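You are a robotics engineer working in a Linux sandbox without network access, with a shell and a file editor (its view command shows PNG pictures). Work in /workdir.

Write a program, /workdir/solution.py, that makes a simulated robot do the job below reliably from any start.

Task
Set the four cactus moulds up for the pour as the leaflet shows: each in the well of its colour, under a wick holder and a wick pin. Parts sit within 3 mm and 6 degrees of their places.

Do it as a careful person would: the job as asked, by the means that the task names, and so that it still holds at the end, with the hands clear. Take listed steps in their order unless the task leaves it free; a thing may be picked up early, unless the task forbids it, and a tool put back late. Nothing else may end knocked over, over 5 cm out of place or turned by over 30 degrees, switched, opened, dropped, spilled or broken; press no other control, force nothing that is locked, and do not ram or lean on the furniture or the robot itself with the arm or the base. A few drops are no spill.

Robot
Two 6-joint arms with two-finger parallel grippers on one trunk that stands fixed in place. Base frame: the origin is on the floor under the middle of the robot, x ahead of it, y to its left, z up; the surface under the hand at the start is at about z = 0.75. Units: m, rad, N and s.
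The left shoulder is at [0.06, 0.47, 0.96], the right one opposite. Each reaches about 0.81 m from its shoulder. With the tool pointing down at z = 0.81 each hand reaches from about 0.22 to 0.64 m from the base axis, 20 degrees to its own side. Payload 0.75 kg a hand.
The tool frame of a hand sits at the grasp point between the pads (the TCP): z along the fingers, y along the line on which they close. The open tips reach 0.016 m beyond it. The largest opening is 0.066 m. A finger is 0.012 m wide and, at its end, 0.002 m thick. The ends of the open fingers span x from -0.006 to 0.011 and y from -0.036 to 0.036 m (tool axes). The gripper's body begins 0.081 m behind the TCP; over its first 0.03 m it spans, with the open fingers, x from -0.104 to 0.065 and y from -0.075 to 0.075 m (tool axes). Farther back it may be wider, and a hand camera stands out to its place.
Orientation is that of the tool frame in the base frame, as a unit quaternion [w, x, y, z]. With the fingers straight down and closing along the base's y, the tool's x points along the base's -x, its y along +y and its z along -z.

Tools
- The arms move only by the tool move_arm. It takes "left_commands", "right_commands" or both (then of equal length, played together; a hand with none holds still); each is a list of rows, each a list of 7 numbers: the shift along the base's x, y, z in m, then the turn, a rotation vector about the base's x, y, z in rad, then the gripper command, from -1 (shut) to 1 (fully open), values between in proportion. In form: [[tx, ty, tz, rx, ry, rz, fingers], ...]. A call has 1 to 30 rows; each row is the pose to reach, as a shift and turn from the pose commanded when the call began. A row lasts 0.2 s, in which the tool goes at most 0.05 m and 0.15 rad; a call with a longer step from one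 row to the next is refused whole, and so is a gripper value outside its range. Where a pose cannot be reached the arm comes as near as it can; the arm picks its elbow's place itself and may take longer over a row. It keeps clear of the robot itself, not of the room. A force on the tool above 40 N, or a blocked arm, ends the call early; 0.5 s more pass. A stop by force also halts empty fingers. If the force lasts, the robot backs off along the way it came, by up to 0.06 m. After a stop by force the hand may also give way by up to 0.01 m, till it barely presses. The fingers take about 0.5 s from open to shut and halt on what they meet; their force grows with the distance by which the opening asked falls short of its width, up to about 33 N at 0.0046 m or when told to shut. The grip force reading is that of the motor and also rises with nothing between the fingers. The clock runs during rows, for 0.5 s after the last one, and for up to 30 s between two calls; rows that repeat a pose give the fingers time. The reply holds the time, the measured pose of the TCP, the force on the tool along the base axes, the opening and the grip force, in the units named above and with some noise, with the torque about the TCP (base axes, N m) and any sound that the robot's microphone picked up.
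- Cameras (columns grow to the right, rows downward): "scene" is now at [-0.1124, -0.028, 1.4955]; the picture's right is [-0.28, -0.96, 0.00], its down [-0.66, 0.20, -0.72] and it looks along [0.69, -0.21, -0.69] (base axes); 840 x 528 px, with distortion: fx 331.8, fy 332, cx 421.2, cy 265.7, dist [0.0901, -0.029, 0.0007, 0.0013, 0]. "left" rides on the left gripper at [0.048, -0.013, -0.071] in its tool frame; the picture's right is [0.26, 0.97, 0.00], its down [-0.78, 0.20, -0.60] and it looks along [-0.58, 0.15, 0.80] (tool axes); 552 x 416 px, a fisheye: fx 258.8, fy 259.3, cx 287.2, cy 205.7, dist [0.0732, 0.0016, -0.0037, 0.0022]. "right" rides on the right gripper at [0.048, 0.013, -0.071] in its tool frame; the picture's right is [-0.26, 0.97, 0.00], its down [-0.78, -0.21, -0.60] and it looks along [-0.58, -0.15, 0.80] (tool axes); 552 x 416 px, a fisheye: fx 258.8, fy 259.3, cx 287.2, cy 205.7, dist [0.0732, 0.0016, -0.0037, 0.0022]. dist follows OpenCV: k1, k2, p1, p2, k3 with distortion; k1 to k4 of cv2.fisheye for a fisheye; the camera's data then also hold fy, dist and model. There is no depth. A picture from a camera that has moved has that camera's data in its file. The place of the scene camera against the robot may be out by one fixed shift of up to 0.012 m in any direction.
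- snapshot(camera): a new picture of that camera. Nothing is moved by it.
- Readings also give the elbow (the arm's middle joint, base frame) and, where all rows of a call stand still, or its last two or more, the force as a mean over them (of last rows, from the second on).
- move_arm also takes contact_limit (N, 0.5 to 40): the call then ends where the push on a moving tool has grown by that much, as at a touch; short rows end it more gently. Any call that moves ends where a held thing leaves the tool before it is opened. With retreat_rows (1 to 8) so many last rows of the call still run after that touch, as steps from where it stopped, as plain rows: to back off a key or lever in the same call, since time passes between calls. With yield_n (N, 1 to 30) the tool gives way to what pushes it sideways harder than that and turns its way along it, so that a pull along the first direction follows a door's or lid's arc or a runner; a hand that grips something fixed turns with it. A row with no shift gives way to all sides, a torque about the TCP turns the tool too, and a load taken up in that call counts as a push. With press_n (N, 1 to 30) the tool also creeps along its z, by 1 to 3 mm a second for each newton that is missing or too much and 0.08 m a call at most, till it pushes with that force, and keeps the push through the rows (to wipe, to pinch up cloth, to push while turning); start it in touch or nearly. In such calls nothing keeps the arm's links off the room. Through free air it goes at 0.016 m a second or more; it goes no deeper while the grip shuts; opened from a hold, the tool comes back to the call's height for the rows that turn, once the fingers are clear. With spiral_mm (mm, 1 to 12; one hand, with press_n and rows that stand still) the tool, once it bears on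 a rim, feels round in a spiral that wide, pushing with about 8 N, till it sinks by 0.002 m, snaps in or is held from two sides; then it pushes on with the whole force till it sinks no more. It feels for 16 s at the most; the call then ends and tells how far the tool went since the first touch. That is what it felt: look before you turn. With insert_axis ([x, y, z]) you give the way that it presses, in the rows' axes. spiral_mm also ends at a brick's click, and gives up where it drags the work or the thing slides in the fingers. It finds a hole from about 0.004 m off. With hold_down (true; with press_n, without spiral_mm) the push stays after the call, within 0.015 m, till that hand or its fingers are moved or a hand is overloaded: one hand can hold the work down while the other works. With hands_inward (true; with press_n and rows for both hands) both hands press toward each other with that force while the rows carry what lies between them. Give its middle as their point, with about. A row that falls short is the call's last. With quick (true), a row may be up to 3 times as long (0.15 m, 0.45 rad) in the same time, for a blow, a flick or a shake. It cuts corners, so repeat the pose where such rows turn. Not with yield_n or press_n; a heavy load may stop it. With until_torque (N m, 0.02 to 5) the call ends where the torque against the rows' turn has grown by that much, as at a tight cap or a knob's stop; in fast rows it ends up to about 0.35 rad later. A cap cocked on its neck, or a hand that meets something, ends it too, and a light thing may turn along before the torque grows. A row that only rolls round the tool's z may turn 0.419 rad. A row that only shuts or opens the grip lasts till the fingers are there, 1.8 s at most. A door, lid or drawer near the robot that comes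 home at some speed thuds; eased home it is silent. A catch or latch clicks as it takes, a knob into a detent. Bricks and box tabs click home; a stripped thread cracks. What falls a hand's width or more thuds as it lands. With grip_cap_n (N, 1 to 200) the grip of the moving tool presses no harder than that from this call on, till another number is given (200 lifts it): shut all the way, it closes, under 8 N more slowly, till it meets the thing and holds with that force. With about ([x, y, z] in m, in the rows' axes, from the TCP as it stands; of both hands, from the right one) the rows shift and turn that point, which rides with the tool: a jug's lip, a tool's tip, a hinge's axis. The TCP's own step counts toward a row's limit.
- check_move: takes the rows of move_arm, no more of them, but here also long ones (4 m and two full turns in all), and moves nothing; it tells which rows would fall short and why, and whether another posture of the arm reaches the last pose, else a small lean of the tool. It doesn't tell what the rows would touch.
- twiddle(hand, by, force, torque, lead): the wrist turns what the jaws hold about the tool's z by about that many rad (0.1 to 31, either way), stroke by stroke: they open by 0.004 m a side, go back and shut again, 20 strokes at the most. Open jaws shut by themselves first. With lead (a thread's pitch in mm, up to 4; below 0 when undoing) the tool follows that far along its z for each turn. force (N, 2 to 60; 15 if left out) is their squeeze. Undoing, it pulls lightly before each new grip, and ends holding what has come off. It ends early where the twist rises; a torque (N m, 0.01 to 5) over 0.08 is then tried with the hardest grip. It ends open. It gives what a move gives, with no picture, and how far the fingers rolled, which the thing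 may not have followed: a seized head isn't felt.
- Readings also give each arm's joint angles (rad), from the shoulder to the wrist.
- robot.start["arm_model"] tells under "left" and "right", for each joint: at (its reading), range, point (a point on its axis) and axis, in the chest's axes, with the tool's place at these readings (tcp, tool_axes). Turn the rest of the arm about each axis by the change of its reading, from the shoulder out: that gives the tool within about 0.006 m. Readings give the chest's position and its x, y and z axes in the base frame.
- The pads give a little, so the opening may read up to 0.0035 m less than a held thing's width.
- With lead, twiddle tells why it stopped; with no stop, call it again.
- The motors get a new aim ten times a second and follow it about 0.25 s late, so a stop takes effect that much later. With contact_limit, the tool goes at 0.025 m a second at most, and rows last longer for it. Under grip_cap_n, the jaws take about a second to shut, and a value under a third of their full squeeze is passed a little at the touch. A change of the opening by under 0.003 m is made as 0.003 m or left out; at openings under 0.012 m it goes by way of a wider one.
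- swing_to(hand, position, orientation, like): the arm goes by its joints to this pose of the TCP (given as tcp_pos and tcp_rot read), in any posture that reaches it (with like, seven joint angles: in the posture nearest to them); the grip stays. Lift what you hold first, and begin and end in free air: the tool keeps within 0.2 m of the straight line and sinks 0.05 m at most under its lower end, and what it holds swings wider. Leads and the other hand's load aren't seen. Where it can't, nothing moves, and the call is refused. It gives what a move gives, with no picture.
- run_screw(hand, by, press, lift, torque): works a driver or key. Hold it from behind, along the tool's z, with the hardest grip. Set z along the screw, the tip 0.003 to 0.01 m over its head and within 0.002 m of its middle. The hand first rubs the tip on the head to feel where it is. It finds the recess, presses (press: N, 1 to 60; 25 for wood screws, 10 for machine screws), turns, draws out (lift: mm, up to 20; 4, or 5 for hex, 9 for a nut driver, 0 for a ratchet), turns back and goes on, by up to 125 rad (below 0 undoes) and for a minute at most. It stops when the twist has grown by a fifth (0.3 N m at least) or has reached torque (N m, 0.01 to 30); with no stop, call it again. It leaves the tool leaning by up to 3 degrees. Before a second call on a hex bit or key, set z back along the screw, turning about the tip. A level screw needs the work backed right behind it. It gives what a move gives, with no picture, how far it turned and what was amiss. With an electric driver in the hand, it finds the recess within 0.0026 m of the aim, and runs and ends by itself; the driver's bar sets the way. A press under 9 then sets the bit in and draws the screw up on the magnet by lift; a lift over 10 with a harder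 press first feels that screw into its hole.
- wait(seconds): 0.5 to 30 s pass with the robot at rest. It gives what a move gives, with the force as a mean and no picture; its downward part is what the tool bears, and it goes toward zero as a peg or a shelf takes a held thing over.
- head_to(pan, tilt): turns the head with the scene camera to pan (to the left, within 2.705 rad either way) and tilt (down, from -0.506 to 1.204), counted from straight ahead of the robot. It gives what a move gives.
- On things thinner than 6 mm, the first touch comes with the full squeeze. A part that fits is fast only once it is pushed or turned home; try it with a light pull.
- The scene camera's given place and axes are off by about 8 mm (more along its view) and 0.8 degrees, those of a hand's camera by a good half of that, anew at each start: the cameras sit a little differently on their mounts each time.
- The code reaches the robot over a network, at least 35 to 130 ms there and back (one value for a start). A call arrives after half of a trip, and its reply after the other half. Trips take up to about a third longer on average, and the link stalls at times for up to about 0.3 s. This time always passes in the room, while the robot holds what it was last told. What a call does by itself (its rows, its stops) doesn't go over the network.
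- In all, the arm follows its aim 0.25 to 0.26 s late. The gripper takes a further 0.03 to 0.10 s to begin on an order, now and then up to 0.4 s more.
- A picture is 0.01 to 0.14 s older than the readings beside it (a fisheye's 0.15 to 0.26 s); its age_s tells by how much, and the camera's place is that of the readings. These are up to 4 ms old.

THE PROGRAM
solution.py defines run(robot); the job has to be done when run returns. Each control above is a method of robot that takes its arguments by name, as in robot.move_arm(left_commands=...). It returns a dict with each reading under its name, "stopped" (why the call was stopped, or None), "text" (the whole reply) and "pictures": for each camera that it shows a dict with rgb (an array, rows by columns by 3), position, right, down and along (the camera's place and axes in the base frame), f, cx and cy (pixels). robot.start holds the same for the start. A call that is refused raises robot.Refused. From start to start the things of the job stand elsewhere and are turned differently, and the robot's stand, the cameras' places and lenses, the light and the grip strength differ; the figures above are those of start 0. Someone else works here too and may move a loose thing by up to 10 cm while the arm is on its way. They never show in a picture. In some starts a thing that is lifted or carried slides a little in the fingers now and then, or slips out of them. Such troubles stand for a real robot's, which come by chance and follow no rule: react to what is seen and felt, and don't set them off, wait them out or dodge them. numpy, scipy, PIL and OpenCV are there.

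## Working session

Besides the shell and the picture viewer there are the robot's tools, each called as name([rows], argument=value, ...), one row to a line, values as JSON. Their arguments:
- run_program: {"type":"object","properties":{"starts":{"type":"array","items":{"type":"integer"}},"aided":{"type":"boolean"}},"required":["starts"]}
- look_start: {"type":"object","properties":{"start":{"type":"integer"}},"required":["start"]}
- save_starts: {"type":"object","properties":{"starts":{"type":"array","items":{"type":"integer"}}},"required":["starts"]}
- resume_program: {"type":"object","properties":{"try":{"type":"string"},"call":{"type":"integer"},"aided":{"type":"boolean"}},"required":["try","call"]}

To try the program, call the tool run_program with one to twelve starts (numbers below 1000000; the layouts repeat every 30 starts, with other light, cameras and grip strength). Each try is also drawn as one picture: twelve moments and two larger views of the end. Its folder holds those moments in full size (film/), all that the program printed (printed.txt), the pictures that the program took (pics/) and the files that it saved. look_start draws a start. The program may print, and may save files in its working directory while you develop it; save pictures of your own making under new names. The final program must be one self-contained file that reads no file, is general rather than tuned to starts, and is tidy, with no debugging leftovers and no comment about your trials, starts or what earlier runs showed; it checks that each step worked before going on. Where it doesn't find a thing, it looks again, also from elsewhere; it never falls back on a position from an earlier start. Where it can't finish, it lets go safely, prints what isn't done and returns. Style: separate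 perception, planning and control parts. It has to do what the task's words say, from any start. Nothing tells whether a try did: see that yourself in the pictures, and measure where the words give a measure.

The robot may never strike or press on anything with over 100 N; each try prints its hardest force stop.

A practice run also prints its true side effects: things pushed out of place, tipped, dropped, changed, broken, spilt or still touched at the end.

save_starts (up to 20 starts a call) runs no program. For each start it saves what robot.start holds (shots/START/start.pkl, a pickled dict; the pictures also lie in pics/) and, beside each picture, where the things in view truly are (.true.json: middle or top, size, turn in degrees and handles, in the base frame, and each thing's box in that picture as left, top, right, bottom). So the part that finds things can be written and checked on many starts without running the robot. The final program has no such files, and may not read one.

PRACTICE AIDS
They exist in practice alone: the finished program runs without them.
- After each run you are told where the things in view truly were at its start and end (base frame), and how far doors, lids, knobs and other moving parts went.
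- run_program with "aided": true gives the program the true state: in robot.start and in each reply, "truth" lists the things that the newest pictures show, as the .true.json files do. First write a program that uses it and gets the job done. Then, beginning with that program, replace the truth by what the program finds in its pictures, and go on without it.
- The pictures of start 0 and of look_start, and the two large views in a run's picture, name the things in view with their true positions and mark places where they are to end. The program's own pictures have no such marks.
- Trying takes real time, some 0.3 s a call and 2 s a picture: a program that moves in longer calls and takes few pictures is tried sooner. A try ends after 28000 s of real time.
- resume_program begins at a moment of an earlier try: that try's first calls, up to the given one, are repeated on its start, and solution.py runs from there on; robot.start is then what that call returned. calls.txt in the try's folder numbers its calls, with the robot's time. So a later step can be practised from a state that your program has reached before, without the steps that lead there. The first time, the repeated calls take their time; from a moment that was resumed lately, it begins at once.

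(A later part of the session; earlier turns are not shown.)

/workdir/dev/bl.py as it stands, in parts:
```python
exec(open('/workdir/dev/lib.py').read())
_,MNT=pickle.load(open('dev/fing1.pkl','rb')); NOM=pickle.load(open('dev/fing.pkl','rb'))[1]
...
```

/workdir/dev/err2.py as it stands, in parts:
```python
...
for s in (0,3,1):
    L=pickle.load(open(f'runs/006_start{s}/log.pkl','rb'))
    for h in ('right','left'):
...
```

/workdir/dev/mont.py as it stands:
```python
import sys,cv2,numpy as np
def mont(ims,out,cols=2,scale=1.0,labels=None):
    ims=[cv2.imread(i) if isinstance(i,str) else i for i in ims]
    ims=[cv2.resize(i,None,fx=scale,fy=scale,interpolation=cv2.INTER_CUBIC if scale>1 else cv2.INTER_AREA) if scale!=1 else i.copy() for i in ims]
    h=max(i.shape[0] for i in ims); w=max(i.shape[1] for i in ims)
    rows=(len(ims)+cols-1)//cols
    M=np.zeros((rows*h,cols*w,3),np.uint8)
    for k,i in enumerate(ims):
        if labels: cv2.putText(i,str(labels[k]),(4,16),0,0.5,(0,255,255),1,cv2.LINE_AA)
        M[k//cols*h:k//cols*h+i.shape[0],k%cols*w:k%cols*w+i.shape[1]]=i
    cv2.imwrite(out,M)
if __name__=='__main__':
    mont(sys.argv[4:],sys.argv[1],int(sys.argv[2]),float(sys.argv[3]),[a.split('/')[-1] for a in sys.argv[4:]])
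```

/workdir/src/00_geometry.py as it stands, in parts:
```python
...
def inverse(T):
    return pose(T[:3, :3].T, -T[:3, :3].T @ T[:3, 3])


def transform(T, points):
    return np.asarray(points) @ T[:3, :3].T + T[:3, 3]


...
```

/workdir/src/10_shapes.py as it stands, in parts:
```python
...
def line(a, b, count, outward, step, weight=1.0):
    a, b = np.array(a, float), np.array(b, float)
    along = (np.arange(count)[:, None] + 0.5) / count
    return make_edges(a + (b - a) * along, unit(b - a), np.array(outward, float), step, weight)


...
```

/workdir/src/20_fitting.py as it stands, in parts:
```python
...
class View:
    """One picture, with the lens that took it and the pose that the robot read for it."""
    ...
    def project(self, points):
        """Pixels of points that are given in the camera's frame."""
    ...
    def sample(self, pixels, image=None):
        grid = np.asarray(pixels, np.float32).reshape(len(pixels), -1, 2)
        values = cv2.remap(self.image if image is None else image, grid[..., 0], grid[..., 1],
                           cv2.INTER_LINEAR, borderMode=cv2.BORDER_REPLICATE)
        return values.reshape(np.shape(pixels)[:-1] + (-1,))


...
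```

run_program(starts=[0], aided=true)

```text
start 0: the program ran to its end; ended at 267 s after 152 calls; force stops 0; side effects: none; picture: runs/010_start0/film.png
truly, at the start (base frame, m): pink cactus mould middle [0.415, 0.235, 0.779], turned -90.0 degrees; three-hole wick holder middle [0.415, -0.28, 0.773], turned -90.0 degrees; wick pin middle [0.285, -0.24, 0.792], turned -90.0 degrees; blue cactus mould middle [0.315, 0.235, 0.779], turned -90.0 degrees; three-hole wick holder middle [0.415, -0.32, 0.773], turned -90.0 degrees; wick pin middle [0.285, -0.29, 0.792], turned -90.0 degrees; yellow cactus mould middle [0.415, 0.147, 0.779], turned -90.0 degrees; three-hole wick holder middle [0.415, -0.36, 0.773], turned -90.0 degrees; wick pin middle [0.285, -0.34, 0.792], turned -90.0 degrees; purple cactus mould middle [0.315, 0.147, 0.779], turned -90.0 degrees; three-hole wick holder middle [0.415, -0.4, 0.773], turned -90.0 degrees; wick pin middle [0.285, -0.39, 0.792], turned -90.0 degrees; cactus mould board middle [0.355, -0.07, 0.778], turned -90.0 degrees; mould stand middle [0.415, -0.07, 0.789], turned -90.0 degrees; seven-cup succulent mould middle [0.561, -0.113, 0.836], turned -80.0 degrees; kitchen scale tare button middle [0.539, 0.02, 0.769], slid to -0.0 (shut 0.0, open 0.002)
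truly, at the end (base frame, m): pink cactus mould middle [0.415, 0.235, 0.779], turned -90.0 degrees; three-hole wick holder middle [0.415, -0.28, 0.773], turned -90.0 degrees; wick pin middle [0.285, -0.24, 0.792], turned -90.0 degrees; blue cactus mould middle [0.315, 0.235, 0.779], turned -90.0 degrees; three-hole wick holder middle [0.415, -0.32, 0.773], turned -90.0 degrees; wick pin middle [0.285, -0.29, 0.792], turned -90.0 degrees; yellow cactus mould middle [0.415, 0.147, 0.779], turned -90.0 degrees; three-hole wick holder middle [0.415, -0.36, 0.773], turned -90.0 degrees; wick pin middle [0.285, -0.34, 0.792], turned -90.0 degrees; purple cactus mould middle [0.315, 0.147, 0.779], turned -90.0 degrees; three-hole wick holder middle [0.415, -0.4, 0.773], turned -90.0 degrees; wick pin middle [0.285, -0.39, 0.792], turned -90.0 degrees; mould stand middle [0.415, -0.07, 0.789], turned -90.0 degrees; cactus mould board middle [0.355, -0.07, 0.778], turned -90.0 degrees; seven-cup succulent mould middle [0.561, -0.113, 0.836], turned -80.0 degrees; kitchen scale tare button middle [0.539, 0.02, 0.769], slid to -0.0 (shut 0.0, open 0.002)
truly, parts that move: kitchen scale tare button slides from 0 (shut) to 2 (open) mm: -0 at the start, -0 to -0 on the way, -0 at the end; tool case lid turns from 0 (shut) to 100 (open) degrees: -0 at the start, -0 to -0 on the way, -0 at the end
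same pos sd [0.74 0.56 0.58] e sd [1.89 2.62 3.63 2.62 3.22 3.37] mean [ 2.91  4.76  0.89 -4.76  4.78  6.11]
same hold pos sd [0.59 0.63 0.73] e sd [1.55 2.1  1.9  1.56 1.19 2.66] mean [ 2.71  5.36  2.59 -4.26  2.28  5.81]
swing same pos sd [0.22 0.27 0.27] e sd [1.19 1.37 2.5  2.5  3.67 2.33] mean [ 3.41  4.26 -0.01 -6.26  5.48  6.51]
swing pos sd [0.34 0.2  0.32] e sd [1.51 1.85 2.85 3.16 2.97 2.5 ] mean [ 2.47  4.25  0.26 -4.71  5.02  5.61]
tiny pos sd [0.32 0.38 0.74] e sd [1.5  1.56 1.81 2.71 2.83 2.97] mean [ 2.    6.62  1.29 -3.91  4.24  2.81]
limit pos sd [0.4  0.31 0.41] e sd [0.89 1.06 1.58 1.94 2.47 1.37] mean [ 3.98  5.01  1.04 -5.44  3.8   8.06]
slowend pos sd [0.38 0.53 0.48] e sd [0.84 1.22 2.03 2.38 2.48 2.41] mean [ 2.54  7.28  0.7  -4.31  4.32  5.18]
quick pos sd [0.44 0.84 0.82] e sd [1.5  2.61 4.28 2.11 3.8  2.07] mean [ 1.73  5.39 -1.75 -1.63  5.9   3.11]
split pos sd [0.68 0.53 0.49] e sd [1.91 2.17 3.86 2.99 3.26 2.92] mean [ 3.89  5.99 -0.41 -4.48  4.82  6.39]
split same pos sd [0.83 0.49 0.6 ] e sd [1.95 3.48 5.47 2.79 4.3  3.05] mean [ 4.71  6.46 -3.51 -5.96  7.68  7.01]
```

```bash
cd /workdir; cat > dev/plate.py <<'E'
exec(open('/workdir/dev/lib.py').read())
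ims=[]
for s in (0,1):
    L=pickle.load(open(f'runs/006_start{s}/log.pkl','rb'))
    e=[e for e in L if e.get('tag')=='clear'][0]; v=View(e['pic'])
    ims.append(cv2.resize(v.rgb[...,::-1],(900,566)))
    for z in (0.833,):
        gx=0.85-np.arange(566)*0.0018; gy=0.81-np.arange(900)*0.0018
        P=np.stack(np.broadcast_arrays(gx[:,None],gy[None],z),-1)
        im=v.sample(v.project(transform(inverse(v.read),P)),v.rgb)[...,::-1].copy()
        for x in np.arange(0,0.8,0.1): y=int((0.85-x)/0.0018); cv2.line(im,(0,y),(900,y),(0,255,0)); cv2.putText(im,'%.1f'%x,(0,y),0,0.4,(0,255,0))
        for x in np.arange(-0.8,0.8,0.2): y=int((0.81-x)/0.0018); cv2.line(im,(y,0),(y,600),(0,255,0)); cv2.putText(im,'%.1f'%x,(y,10),0,0.4,(0,255,0))
        ims.append(im)
mont(ims,'v/a.png',2)
E
python3 dev/plate.py
```

```text
(no output)
```

View /workdir/v/a.png

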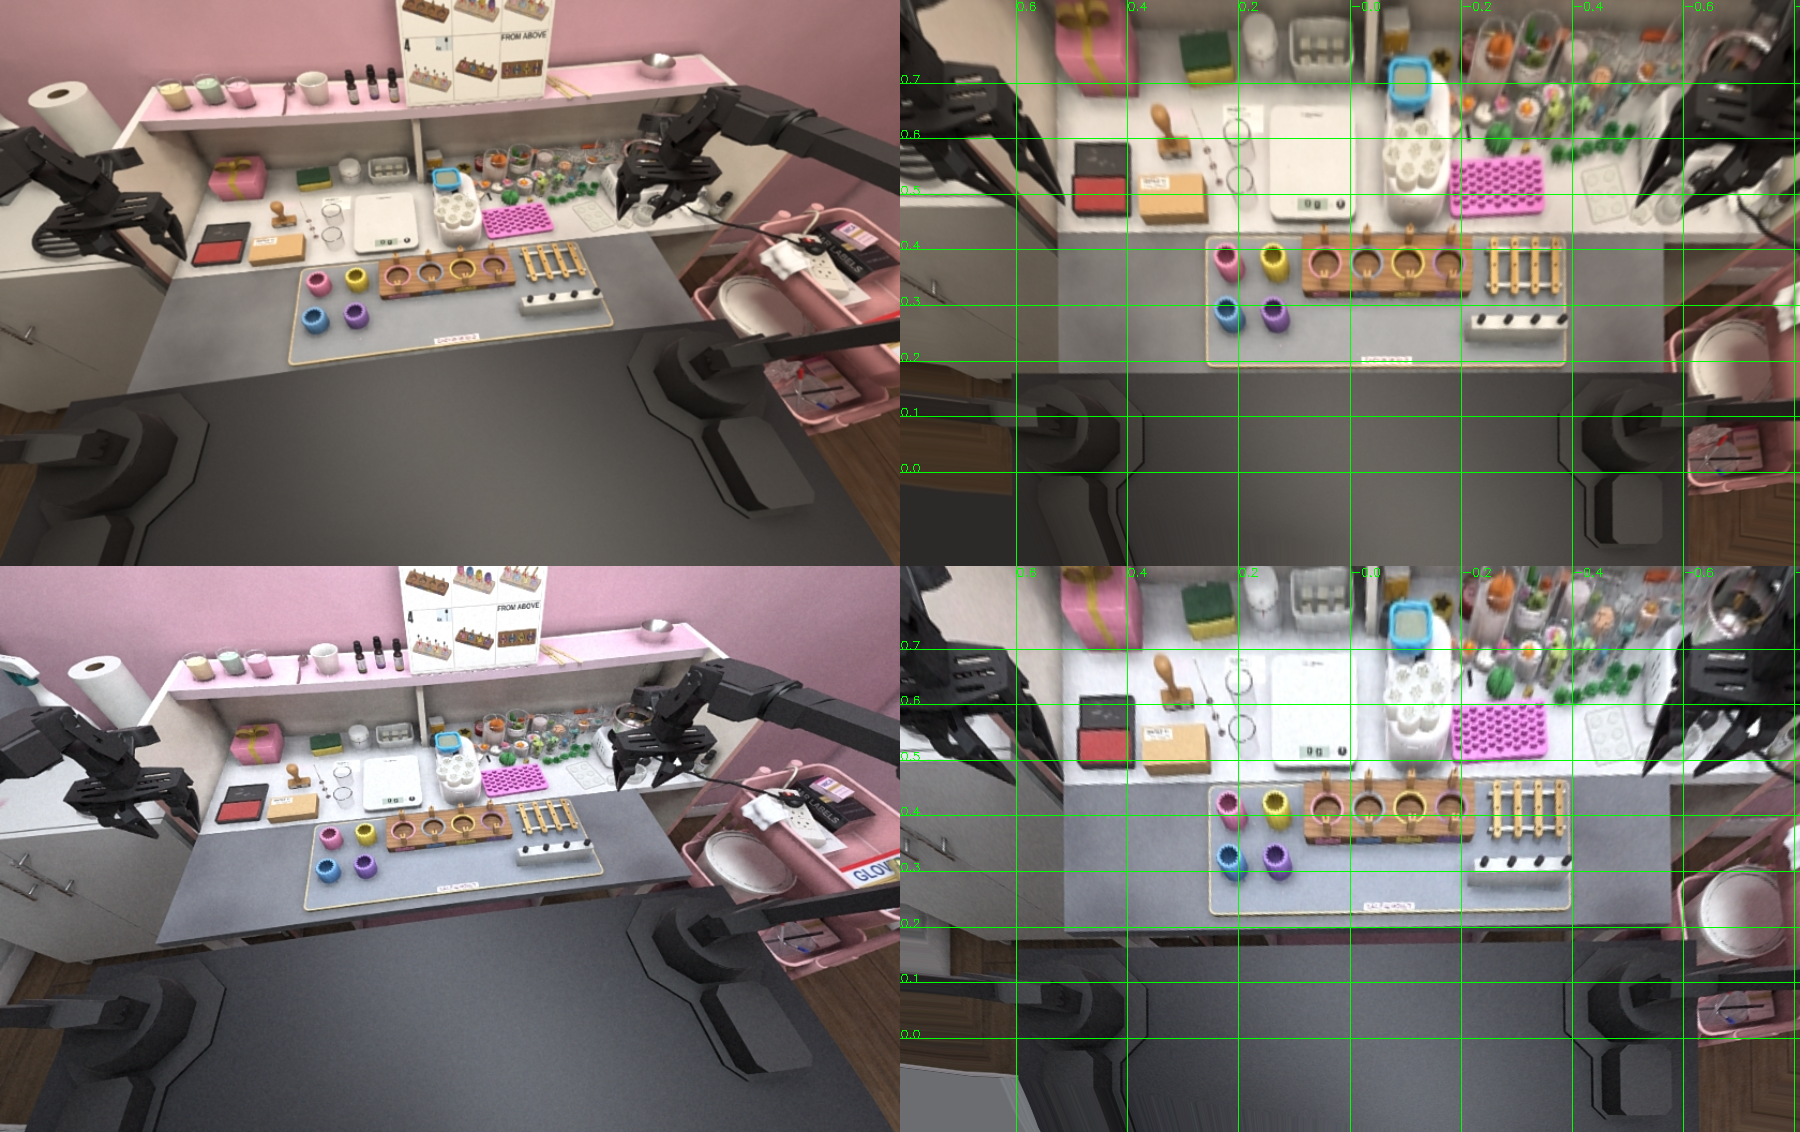

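```bash
cd /workdir; ls; ls dev src; cat src/00_geometry.py src/10_shapes.py
```

```text
dev
pics
runs
shots
solution.py
src
start0
v
dev:
base.py
bl.py
cal0.py
cal1.pkl
cal1.py
cal2.pkl
cal2.py
ctl_an.py
ctl_an2.py
edges.py
err1.py
err2.py
exp_ctl.py
exp_sk.py
exp_sk2.py
exp_st.py
fing.pkl
fing0.py
fing1.pkl
fing1.py
fr1.py
hz.py
kin.py
lib.py
mont.py
mp0.py
mp1.py
mp2.py
plate.py
plot.py
rect0.py
sk_an.py
sk_an2.py
st_an.py
st_an2.py
vis.py

src:
00_geometry.py
10_shapes.py
20_fitting.py
40_kinematics.py
"""Sets four cactus moulds up for the pour: mould, wick holder and wick pin at each well.

Parts of the file:
  geometry    poses and rotations
  shapes      what the kit and the fingers look like
  perception  cameras, fitting shapes to pictures, finding things
  planning    the arm's kinematics, choice of hand and grasp
  control     moving a soft arm exactly
  the job     pick, place, check, and what to do after a mishap

A pose is a 4x4 matrix.  A small change of a pose is [turn, shift] in its own axes.
Lengths are in metres and angles in radians.
"""
from collections import namedtuple

import cv2
import numpy as np
from scipy.spatial import ConvexHull
from scipy.spatial.transform import Rotation

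# ============================================================================ geometry

MM = 1e-3
DEG = np.pi / 180
X, Y, Z = np.eye(3)


def turn(vector):
    """The rotation matrix of a rotation vector."""
    return cv2.Rodrigues(np.asarray(vector, float))[0]


def turn_vector(matrix):
    return Rotation.from_matrix(matrix).as_rotvec()


def pose(rotation=None, position=(0, 0, 0)):
    T = np.eye(4)
    T[:3, 3] = position
    if rotation is not None:
        T[:3, :3] = rotation
    return T


def inverse(T):
    return pose(T[:3, :3].T, -T[:3, :3].T @ T[:3, 3])


def transform(T, points):
    return np.asarray(points) @ T[:3, :3].T + T[:3, 3]


def nudged(T, change):
    return T @ pose(turn(change[:3]), change[3:])


def change_between(A, B):
    """The change that takes pose A to pose B."""
    D = inverse(A) @ B
    return np.r_[turn_vector(D[:3, :3]), D[:3, 3]]


def shifted(T, shift):
    """The pose T moved along the axes of the frame it is given in."""
    return pose(T[:3, :3], T[:3, 3] + shift)


def adjoint(T):
    """Takes a change given in the axes of T to the frame that T is given in."""
    R = T[:3, :3]
    return np.block([[R, np.zeros((3, 3))], [np.cross(T[:3, 3], R.T).T, R]])


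def unit(v):
    return v / np.maximum(np.linalg.norm(v, axis=-1, keepdims=True), 1e-12)


def angle_between(a, b):
    return float(np.arccos(np.clip(unit(a) @ unit(b), -1, 1)))


def heading(direction):
    return float(np.arctan2(direction[1], direction[0]))


def spread(turns, shifts):
    """A covariance of a pose from standard deviations in degrees and millimetres."""
    return np.diag(np.r_[np.broadcast_to(turns, 3) * DEG, np.broadcast_to(shifts, 3) * MM] ** 2)


# ============================================================================== shapes
# A shape gives the edges that show from a viewpoint, and the convex solids that hide
# what lies behind them.  Each has its origin in the middle of its foot, with z up.

COLOURS = ("purple", "yellow", "blue", "pink")
RGB = {
    "wood": (170, 115, 75), "wood side": (85, 55, 32), "post": (225, 170, 115),
    "post side": (135, 88, 48), "brass": (170, 100, 25), "board": (140, 138, 138),
    "border": (215, 180, 130), "white": (208, 198, 188), "white side": (125, 118, 108),
    "holder": (225, 172, 100), "hole": (95, 58, 35), "black": (45, 40, 42),
    "purple ring": (170, 120, 190), "yellow ring": (228, 198, 92),
    "blue ring": (155, 185, 220), "pink ring": (245, 162, 178),
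    "purple": (135, 88, 165), "yellow": (205, 172, 48), "blue": (85, 135, 178), "pink": (205, 105, 135),
}
DARK_FLOOR = 15.0           # added to a pixel's value before it is used in a ratio

# point, tangent, outward direction, expected colour step outward (zero: any) and weight
Edges = namedtuple("Edges", "point tangent outward step weight")


def log_colour(name):
    return np.log(np.array(RGB[name]) + DARK_FLOOR)


def colour_step(inner, outer):
    return log_colour(outer) - log_colour(inner)


def hue_step(inner, outer):
    """A colour step without its brightness, which shading makes unreliable."""
    step = colour_step(inner, outer)
    return step - step.mean()


def make_edges(point, tangent, outward, step, weight=1.0):
    shape = np.shape(point)
    return Edges(np.asarray(point), np.broadcast_to(tangent, shape), np.broadcast_to(outward, shape),
                 np.broadcast_to(step, shape), np.broadcast_to(weight, shape[:1]))


def join(parts):
    return Edges(*(np.concatenate(column) for column in zip(*parts)))


def select(edges, which):
    return Edges(*(column[which] for column in edges))


def moved_edges(edges, T):
    R = T[:3, :3]
    return Edges(transform(T, edges.point), edges.tangent @ R.T, edges.outward @ R.T, edges.step, edges.weight)


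def line(a, b, count, outward, step, weight=1.0):
    a, b = np.array(a, float), np.array(b, float)
    along = (np.arange(count)[:, None] + 0.5) / count
    return make_edges(a + (b - a) * along, unit(b - a), np.array(outward, float), step, weight)


def spokes(count, first=0.0, last=2 * np.pi):
    angle = first + (last - first) * (np.arange(count) + 0.5) / count
    return np.stack([np.cos(angle), np.sin(angle), 0 * angle], 1)


def circle(centre, radius, count, step, weight=1.0, first=0.0, last=2 * np.pi):
    out = spokes(count, first, last)
    return make_edges(np.array(centre) + radius * out, np.cross(Z, out), out, step, weight)


def rod_sides(foot, radius, low, high, count, eye, step, weight=1.0):
    """The two outlines of an upright rod, as seen from eye."""
    foot = np.array([foot[0], foot[1], 0.0])
    towards = (eye - foot) * [1, 1, 0]
    cosine = radius / max(np.linalg.norm(towards), 1.01 * radius)
    towards = unit(towards)
    parts = []
    for side in (-1, 1):
        out = towards * cosine + side * np.cross(Z, towards) * np.sqrt(1 - cosine ** 2)
        parts.append(line(foot + radius * out + Z * low, foot + radius * out + Z * high, count, out, step, weight))
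    return join(parts)


def box_top(centre, half, height, inset, pitch, eye, to_side, to_ground, weight=1.0):
    """The rim of a box's top.  A rim whose side face shows only as a sliver is left out."""
    centre, parts = np.array(centre, float), []
    for axis in (0, 1):
        along, reach = np.eye(3)[1 - axis], half[1 - axis] - inset
        for side in (-1, 1):
            out = side * np.eye(3)[axis]
            middle = centre + out * half[axis]
            rim = line(middle - along * reach, middle + along * reach, max(2, int(2 * reach / pitch)), out, to_ground, weight)
            sight = eye - rim.point
            side_angle = height * (sight @ out) / np.sum(sight ** 2, 1)
            rim = rim._replace(step=np.where(side_angle[:, None] > 0, to_side, to_ground))
            parts.append(select(rim, (side_angle < 0) | (side_angle > 0.012)))
    return join(parts)


def outline(points, eye, count, step, weight=1.0):
    """The outline of the convex body round these points, as seen from eye."""
    axis = unit(points.mean(0) - eye)
    across = unit(np.cross(axis, np.eye(3)[np.argmin(np.abs(axis))]))
    plane = np.array([across, np.cross(axis, across)])
    flat = (points - eye) @ plane.T / ((points - eye) @ axis)[:, None]
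    corner = ConvexHull(flat).vertices
    after = np.roll(corner, -1)
    sides = flat[after] - flat[corner]
    length = np.linalg.norm(sides, axis=1)
    ends = np.cumsum(length)
    at = (np.arange(count) + 0.5) / count * ends[-1]
    k = np.searchsorted(ends, at)
    share = ((at - ends[k]) / length[k] + 1)[:, None]
    first, second = points[corner[k]], points[after[k]]
    outward = unit(sides[k] @ [[0, -1], [1, 0]]) @ plane
    return make_edges(first + share * (second - first), unit(second - first), outward, step, weight)


def lathe(profile, count=36):
    """Points on a body of revolution with this list of (radius, height)."""
    return np.vstack([radius * spokes(count) + Z * height for radius, height in profile])


def solid(points):
    """The faces (normal, offset) of the convex body round these points."""
    return np.unique(np.round(ConvexHull(points).equations, 7), axis=0)


def box_corners(centre, half_x, half_y, low, high):
    return np.array([[centre[0] + i * half_x, centre[1] + j * half_y, z]
                     for i in (-1, 1) for j in (-1, 1) for z in (low, high)])


class Stand:
    """The wooden stand: four wells along y, each ringed in its colour, between two posts with pegs."""
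    HALF = (53.8 * MM, 164.9 * MM)
    TOP, WELL_FLOOR, POST_TOP, PEG_TOP = 22.4 * MM, 8 * MM, 49 * MM, 60 * MM
    RING, WELL = (28.13 * MM, 31.8 * MM), 26.4 * MM
    POST_X, POST_HALF, PEG = 41 * MM, 6.85 * MM, 1.73 * MM
    WELL_Y = dict(zip(COLOURS, (-120 * MM, -40 * MM, 40 * MM, 120 * MM)))

    def __init__(self):
        self.posts = [(side * self.POST_X, y) for y in self.WELL_Y.values() for side in (-1, 1)]
        self.solids = [solid(box_corners(post, 7 * MM, 7 * MM, 0, self.POST_TOP - 0.3 * MM)) for post in self.posts]
        self.solids.append(solid(box_corners((0, 0), *self.HALF, 0, self.TOP - 0.5 * MM)))

    def edges(self, eye):
        parts = [box_top((0, 0, self.TOP - 0.4 * MM), self.HALF, self.TOP, 8 * MM, 7 * MM, eye,
                         colour_step("wood", "wood side"), hue_step("wood", "board"), 0.4)]
        for colour, y in self.WELL_Y.items():
            step = colour_step("wood", colour + " ring")
            parts.append(circle((0, y, self.TOP), self.RING[0], 40, step))
            parts.append(circle((0, y, self.TOP), self.RING[1], 40, -step))
        for post in self.posts:
            parts.append(box_top((*post, self.POST_TOP), (self.POST_HALF,) * 2, self.POST_TOP - self.TOP, 1 * MM,
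                                 2.9 * MM, eye, colour_step("post", "post side"), colour_step("post", "wood")))
            parts.append(rod_sides(post, self.PEG, self.POST_TOP + 2 * MM, self.PEG_TOP - 3 * MM, 3, eye,
                                   colour_step("brass", "post"), 0.7))
        return join(parts)


class Board:
    """The board under the kit, with its border, the holders' rails and the pins' block."""
    HALF, BORDER = (130 * MM, 360 * MM), 3.7 * MM
    RAILS = ((25 * MM, -270 * MM), (95 * MM, -270 * MM))
    RAIL_HALF, RAIL_TOP = (3.9 * MM, 75 * MM), 12 * MM
    BLOCK, BLOCK_HALF, BLOCK_TOP = (-70 * MM, -245 * MM), (11.9 * MM, 90 * MM), 47 * MM

    def __init__(self):
        self.solids = [solid(box_corners(self.BLOCK, *self.BLOCK_HALF, 0, self.BLOCK_TOP - 0.3 * MM))]

    def edges(self, eye):
        step = colour_step("board", "border")
        inner = np.array(self.HALF) - self.BORDER
        to_side, to_board = colour_step("white", "white side"), colour_step("white", "board")
        parts = []
        for half, sign in ((inner, 1), (self.HALF, -1)):
            for axis in (0, 1):
                along = np.eye(3)[1 - axis] * (half[1 - axis] - 15 * MM)
                for side in (-1, 1):
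                    out = side * np.eye(3)[axis]
                    middle = out * half[axis]
                    parts.append(line(middle - along, middle + along, (60, 24)[axis], out, sign * step, 0.7))
        for rail in self.RAILS:
            parts.append(box_top((*rail, self.RAIL_TOP), self.RAIL_HALF, self.RAIL_TOP, 1.5 * MM, 5 * MM, eye,
                                 to_side, to_board, 0.7))
        parts.append(box_top((*self.BLOCK, self.BLOCK_TOP), self.BLOCK_HALF, self.BLOCK_TOP, 3 * MM, 4.5 * MM, eye,
                             to_side, to_board))
        return join(parts)


class Mould:
    """A ribbed barrel with a star-shaped mouth."""
    RADIUS, HEIGHT = 25.5 * MM, 40 * MM
    PROFILE = ((24.1 * MM, 0), (25.4 * MM, 7 * MM), (25.35 * MM, 32 * MM), (23.1 * MM, 40 * MM))
    POINTS, STAR = 16, (20 * MM, 14.5 * MM)

    def __init__(self, colour):
        self.colour = colour
        self.points = lathe(self.PROFILE)
        self.solids = [solid(lathe([(23.5 * MM, 2 * MM), (23.5 * MM, 39 * MM)], 12))]
        half = np.pi / self.POINTS
        corners = spokes(2 * self.POINTS, -half / 2, 2 * np.pi - half / 2) * np.tile(self.STAR, self.POINTS)[:, None]
        corners += Z * self.HEIGHT
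        self.star = join([line(a + 0.2 * (b - a), a + 0.8 * (b - a), 2, unit(np.cross(b - a, Z)), np.full(3, 0.7))
                          for a, b in zip(corners, np.roll(corners, -1, 0))])

    def edges(self, eye):
        body = outline(self.points, eye, 70, hue_step(self.colour, "board"), 0.6)
        return join([body, self.star]) if unit(eye - Z * self.HEIGHT)[2] > 0.3 else body


class Holder:
    """A flat stick along x with round ends and three holes."""
    HALF_LENGTH, HALF_WIDTH, HEIGHT = 55.6 * MM, 6.9 * MM, 5 * MM
    HOLES = ((-41 * MM, 3.23 * MM), (0.0, 2.74 * MM), (41 * MM, 3.23 * MM))

    def __init__(self):
        self.solids = [solid(box_corners((0, 0), 53 * MM, 6.8 * MM, 0, self.HEIGHT - 0.3 * MM))]

    def edges(self, eye):
        top, straight = self.HEIGHT, self.HALF_LENGTH - self.HALF_WIDTH
        rim = []
        for side in (-1, 1):
            y, first = side * self.HALF_WIDTH, -side * np.pi / 2
            rim.append(line((-straight, y, top), (straight, y, top), 18, side * Y, 0, 0.6))
            rim.append(circle((side * straight, 0, top), self.HALF_WIDTH, 6, 0, 0.6, first, first + np.pi))
        rim = join(rim)
        side_shows = np.sum(unit(eye - rim.point) * rim.outward, 1) > 0.1
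        rim = rim._replace(step=np.where(side_shows[:, None], [-0.5, -0.5, -0.4], [-0.4, -0.28, 0.0]))
        return join([rim] + [circle((x, 0, top), radius, 12, colour_step("hole", "holder"), 1.3) for x, radius in self.HOLES])


class Pin:
    """A thin shaft under a black head.  Its origin is the tip."""
    LENGTH, SHAFT, HEAD_RADIUS = 60 * MM, 44 * MM, 6.8 * MM

    def __init__(self):
        self.points = lathe(((self.HEAD_RADIUS, self.SHAFT), (self.HEAD_RADIUS, self.LENGTH - 1.5 * MM),
                             (self.HEAD_RADIUS - 1.5 * MM, self.LENGTH)), 24)
        self.solids = [solid(lathe(((6.2 * MM, self.SHAFT + 0.5 * MM), (6.2 * MM, self.LENGTH - 1 * MM)), 8))]

    def edges(self, eye):
        return outline(self.points, eye, 28, colour_step("black", "white side"))


class Fingers:
    """The two fingers at some opening, in the tool frame."""
    TIP_X, TIP_Z = 2.5 * MM, 16 * MM
    WEDGE = np.array([[-1.2, 0, 16], [7, 0, 16], [-1.2, 2, 16], [8.4, 2, 16], [-29, 6, -60], [27, 7, -60],
                      [-25, 35, -60], [23.5, 35, -60]]) * MM
    KNUCKLE = np.array([[x, y, z] for y in (5, 35) for x, z in ((18, -25), (29, -38), (32, -50), (28, -65), (0, -65))]) * MM

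    def __init__(self, width):
        self.width = width
        self.solids = [solid((part + Y * width / 2) * [1, side, 1]) for side in (-1, 1) for part in (self.WEDGE, self.KNUCKLE)]

    def edges(self, eye):
        lines = (((9.06, 3.42, 12.72), (14.09, 14.55, -12.7), 12, (1, 1, 0)),
                 ((4.6, 0, 16), (0.2, 0, 16.05), 5, (0, 0, 1)),
                 ((-2.7, 0.32, 12), (-20.8, 5.37, -37.3), 14, (-1, -1, 0)))
        parts = []
        for side in (-1, 1):
            for a, b, count, outward in lines:
                a, b = ((np.array(end) * MM + Y * self.width / 2) * [1, side, 1] for end in (a, b))
                parts.append(line(a, b, count, np.array(outward) * [1, side, 1], colour_step("black", "board")))
        return join(parts)
```

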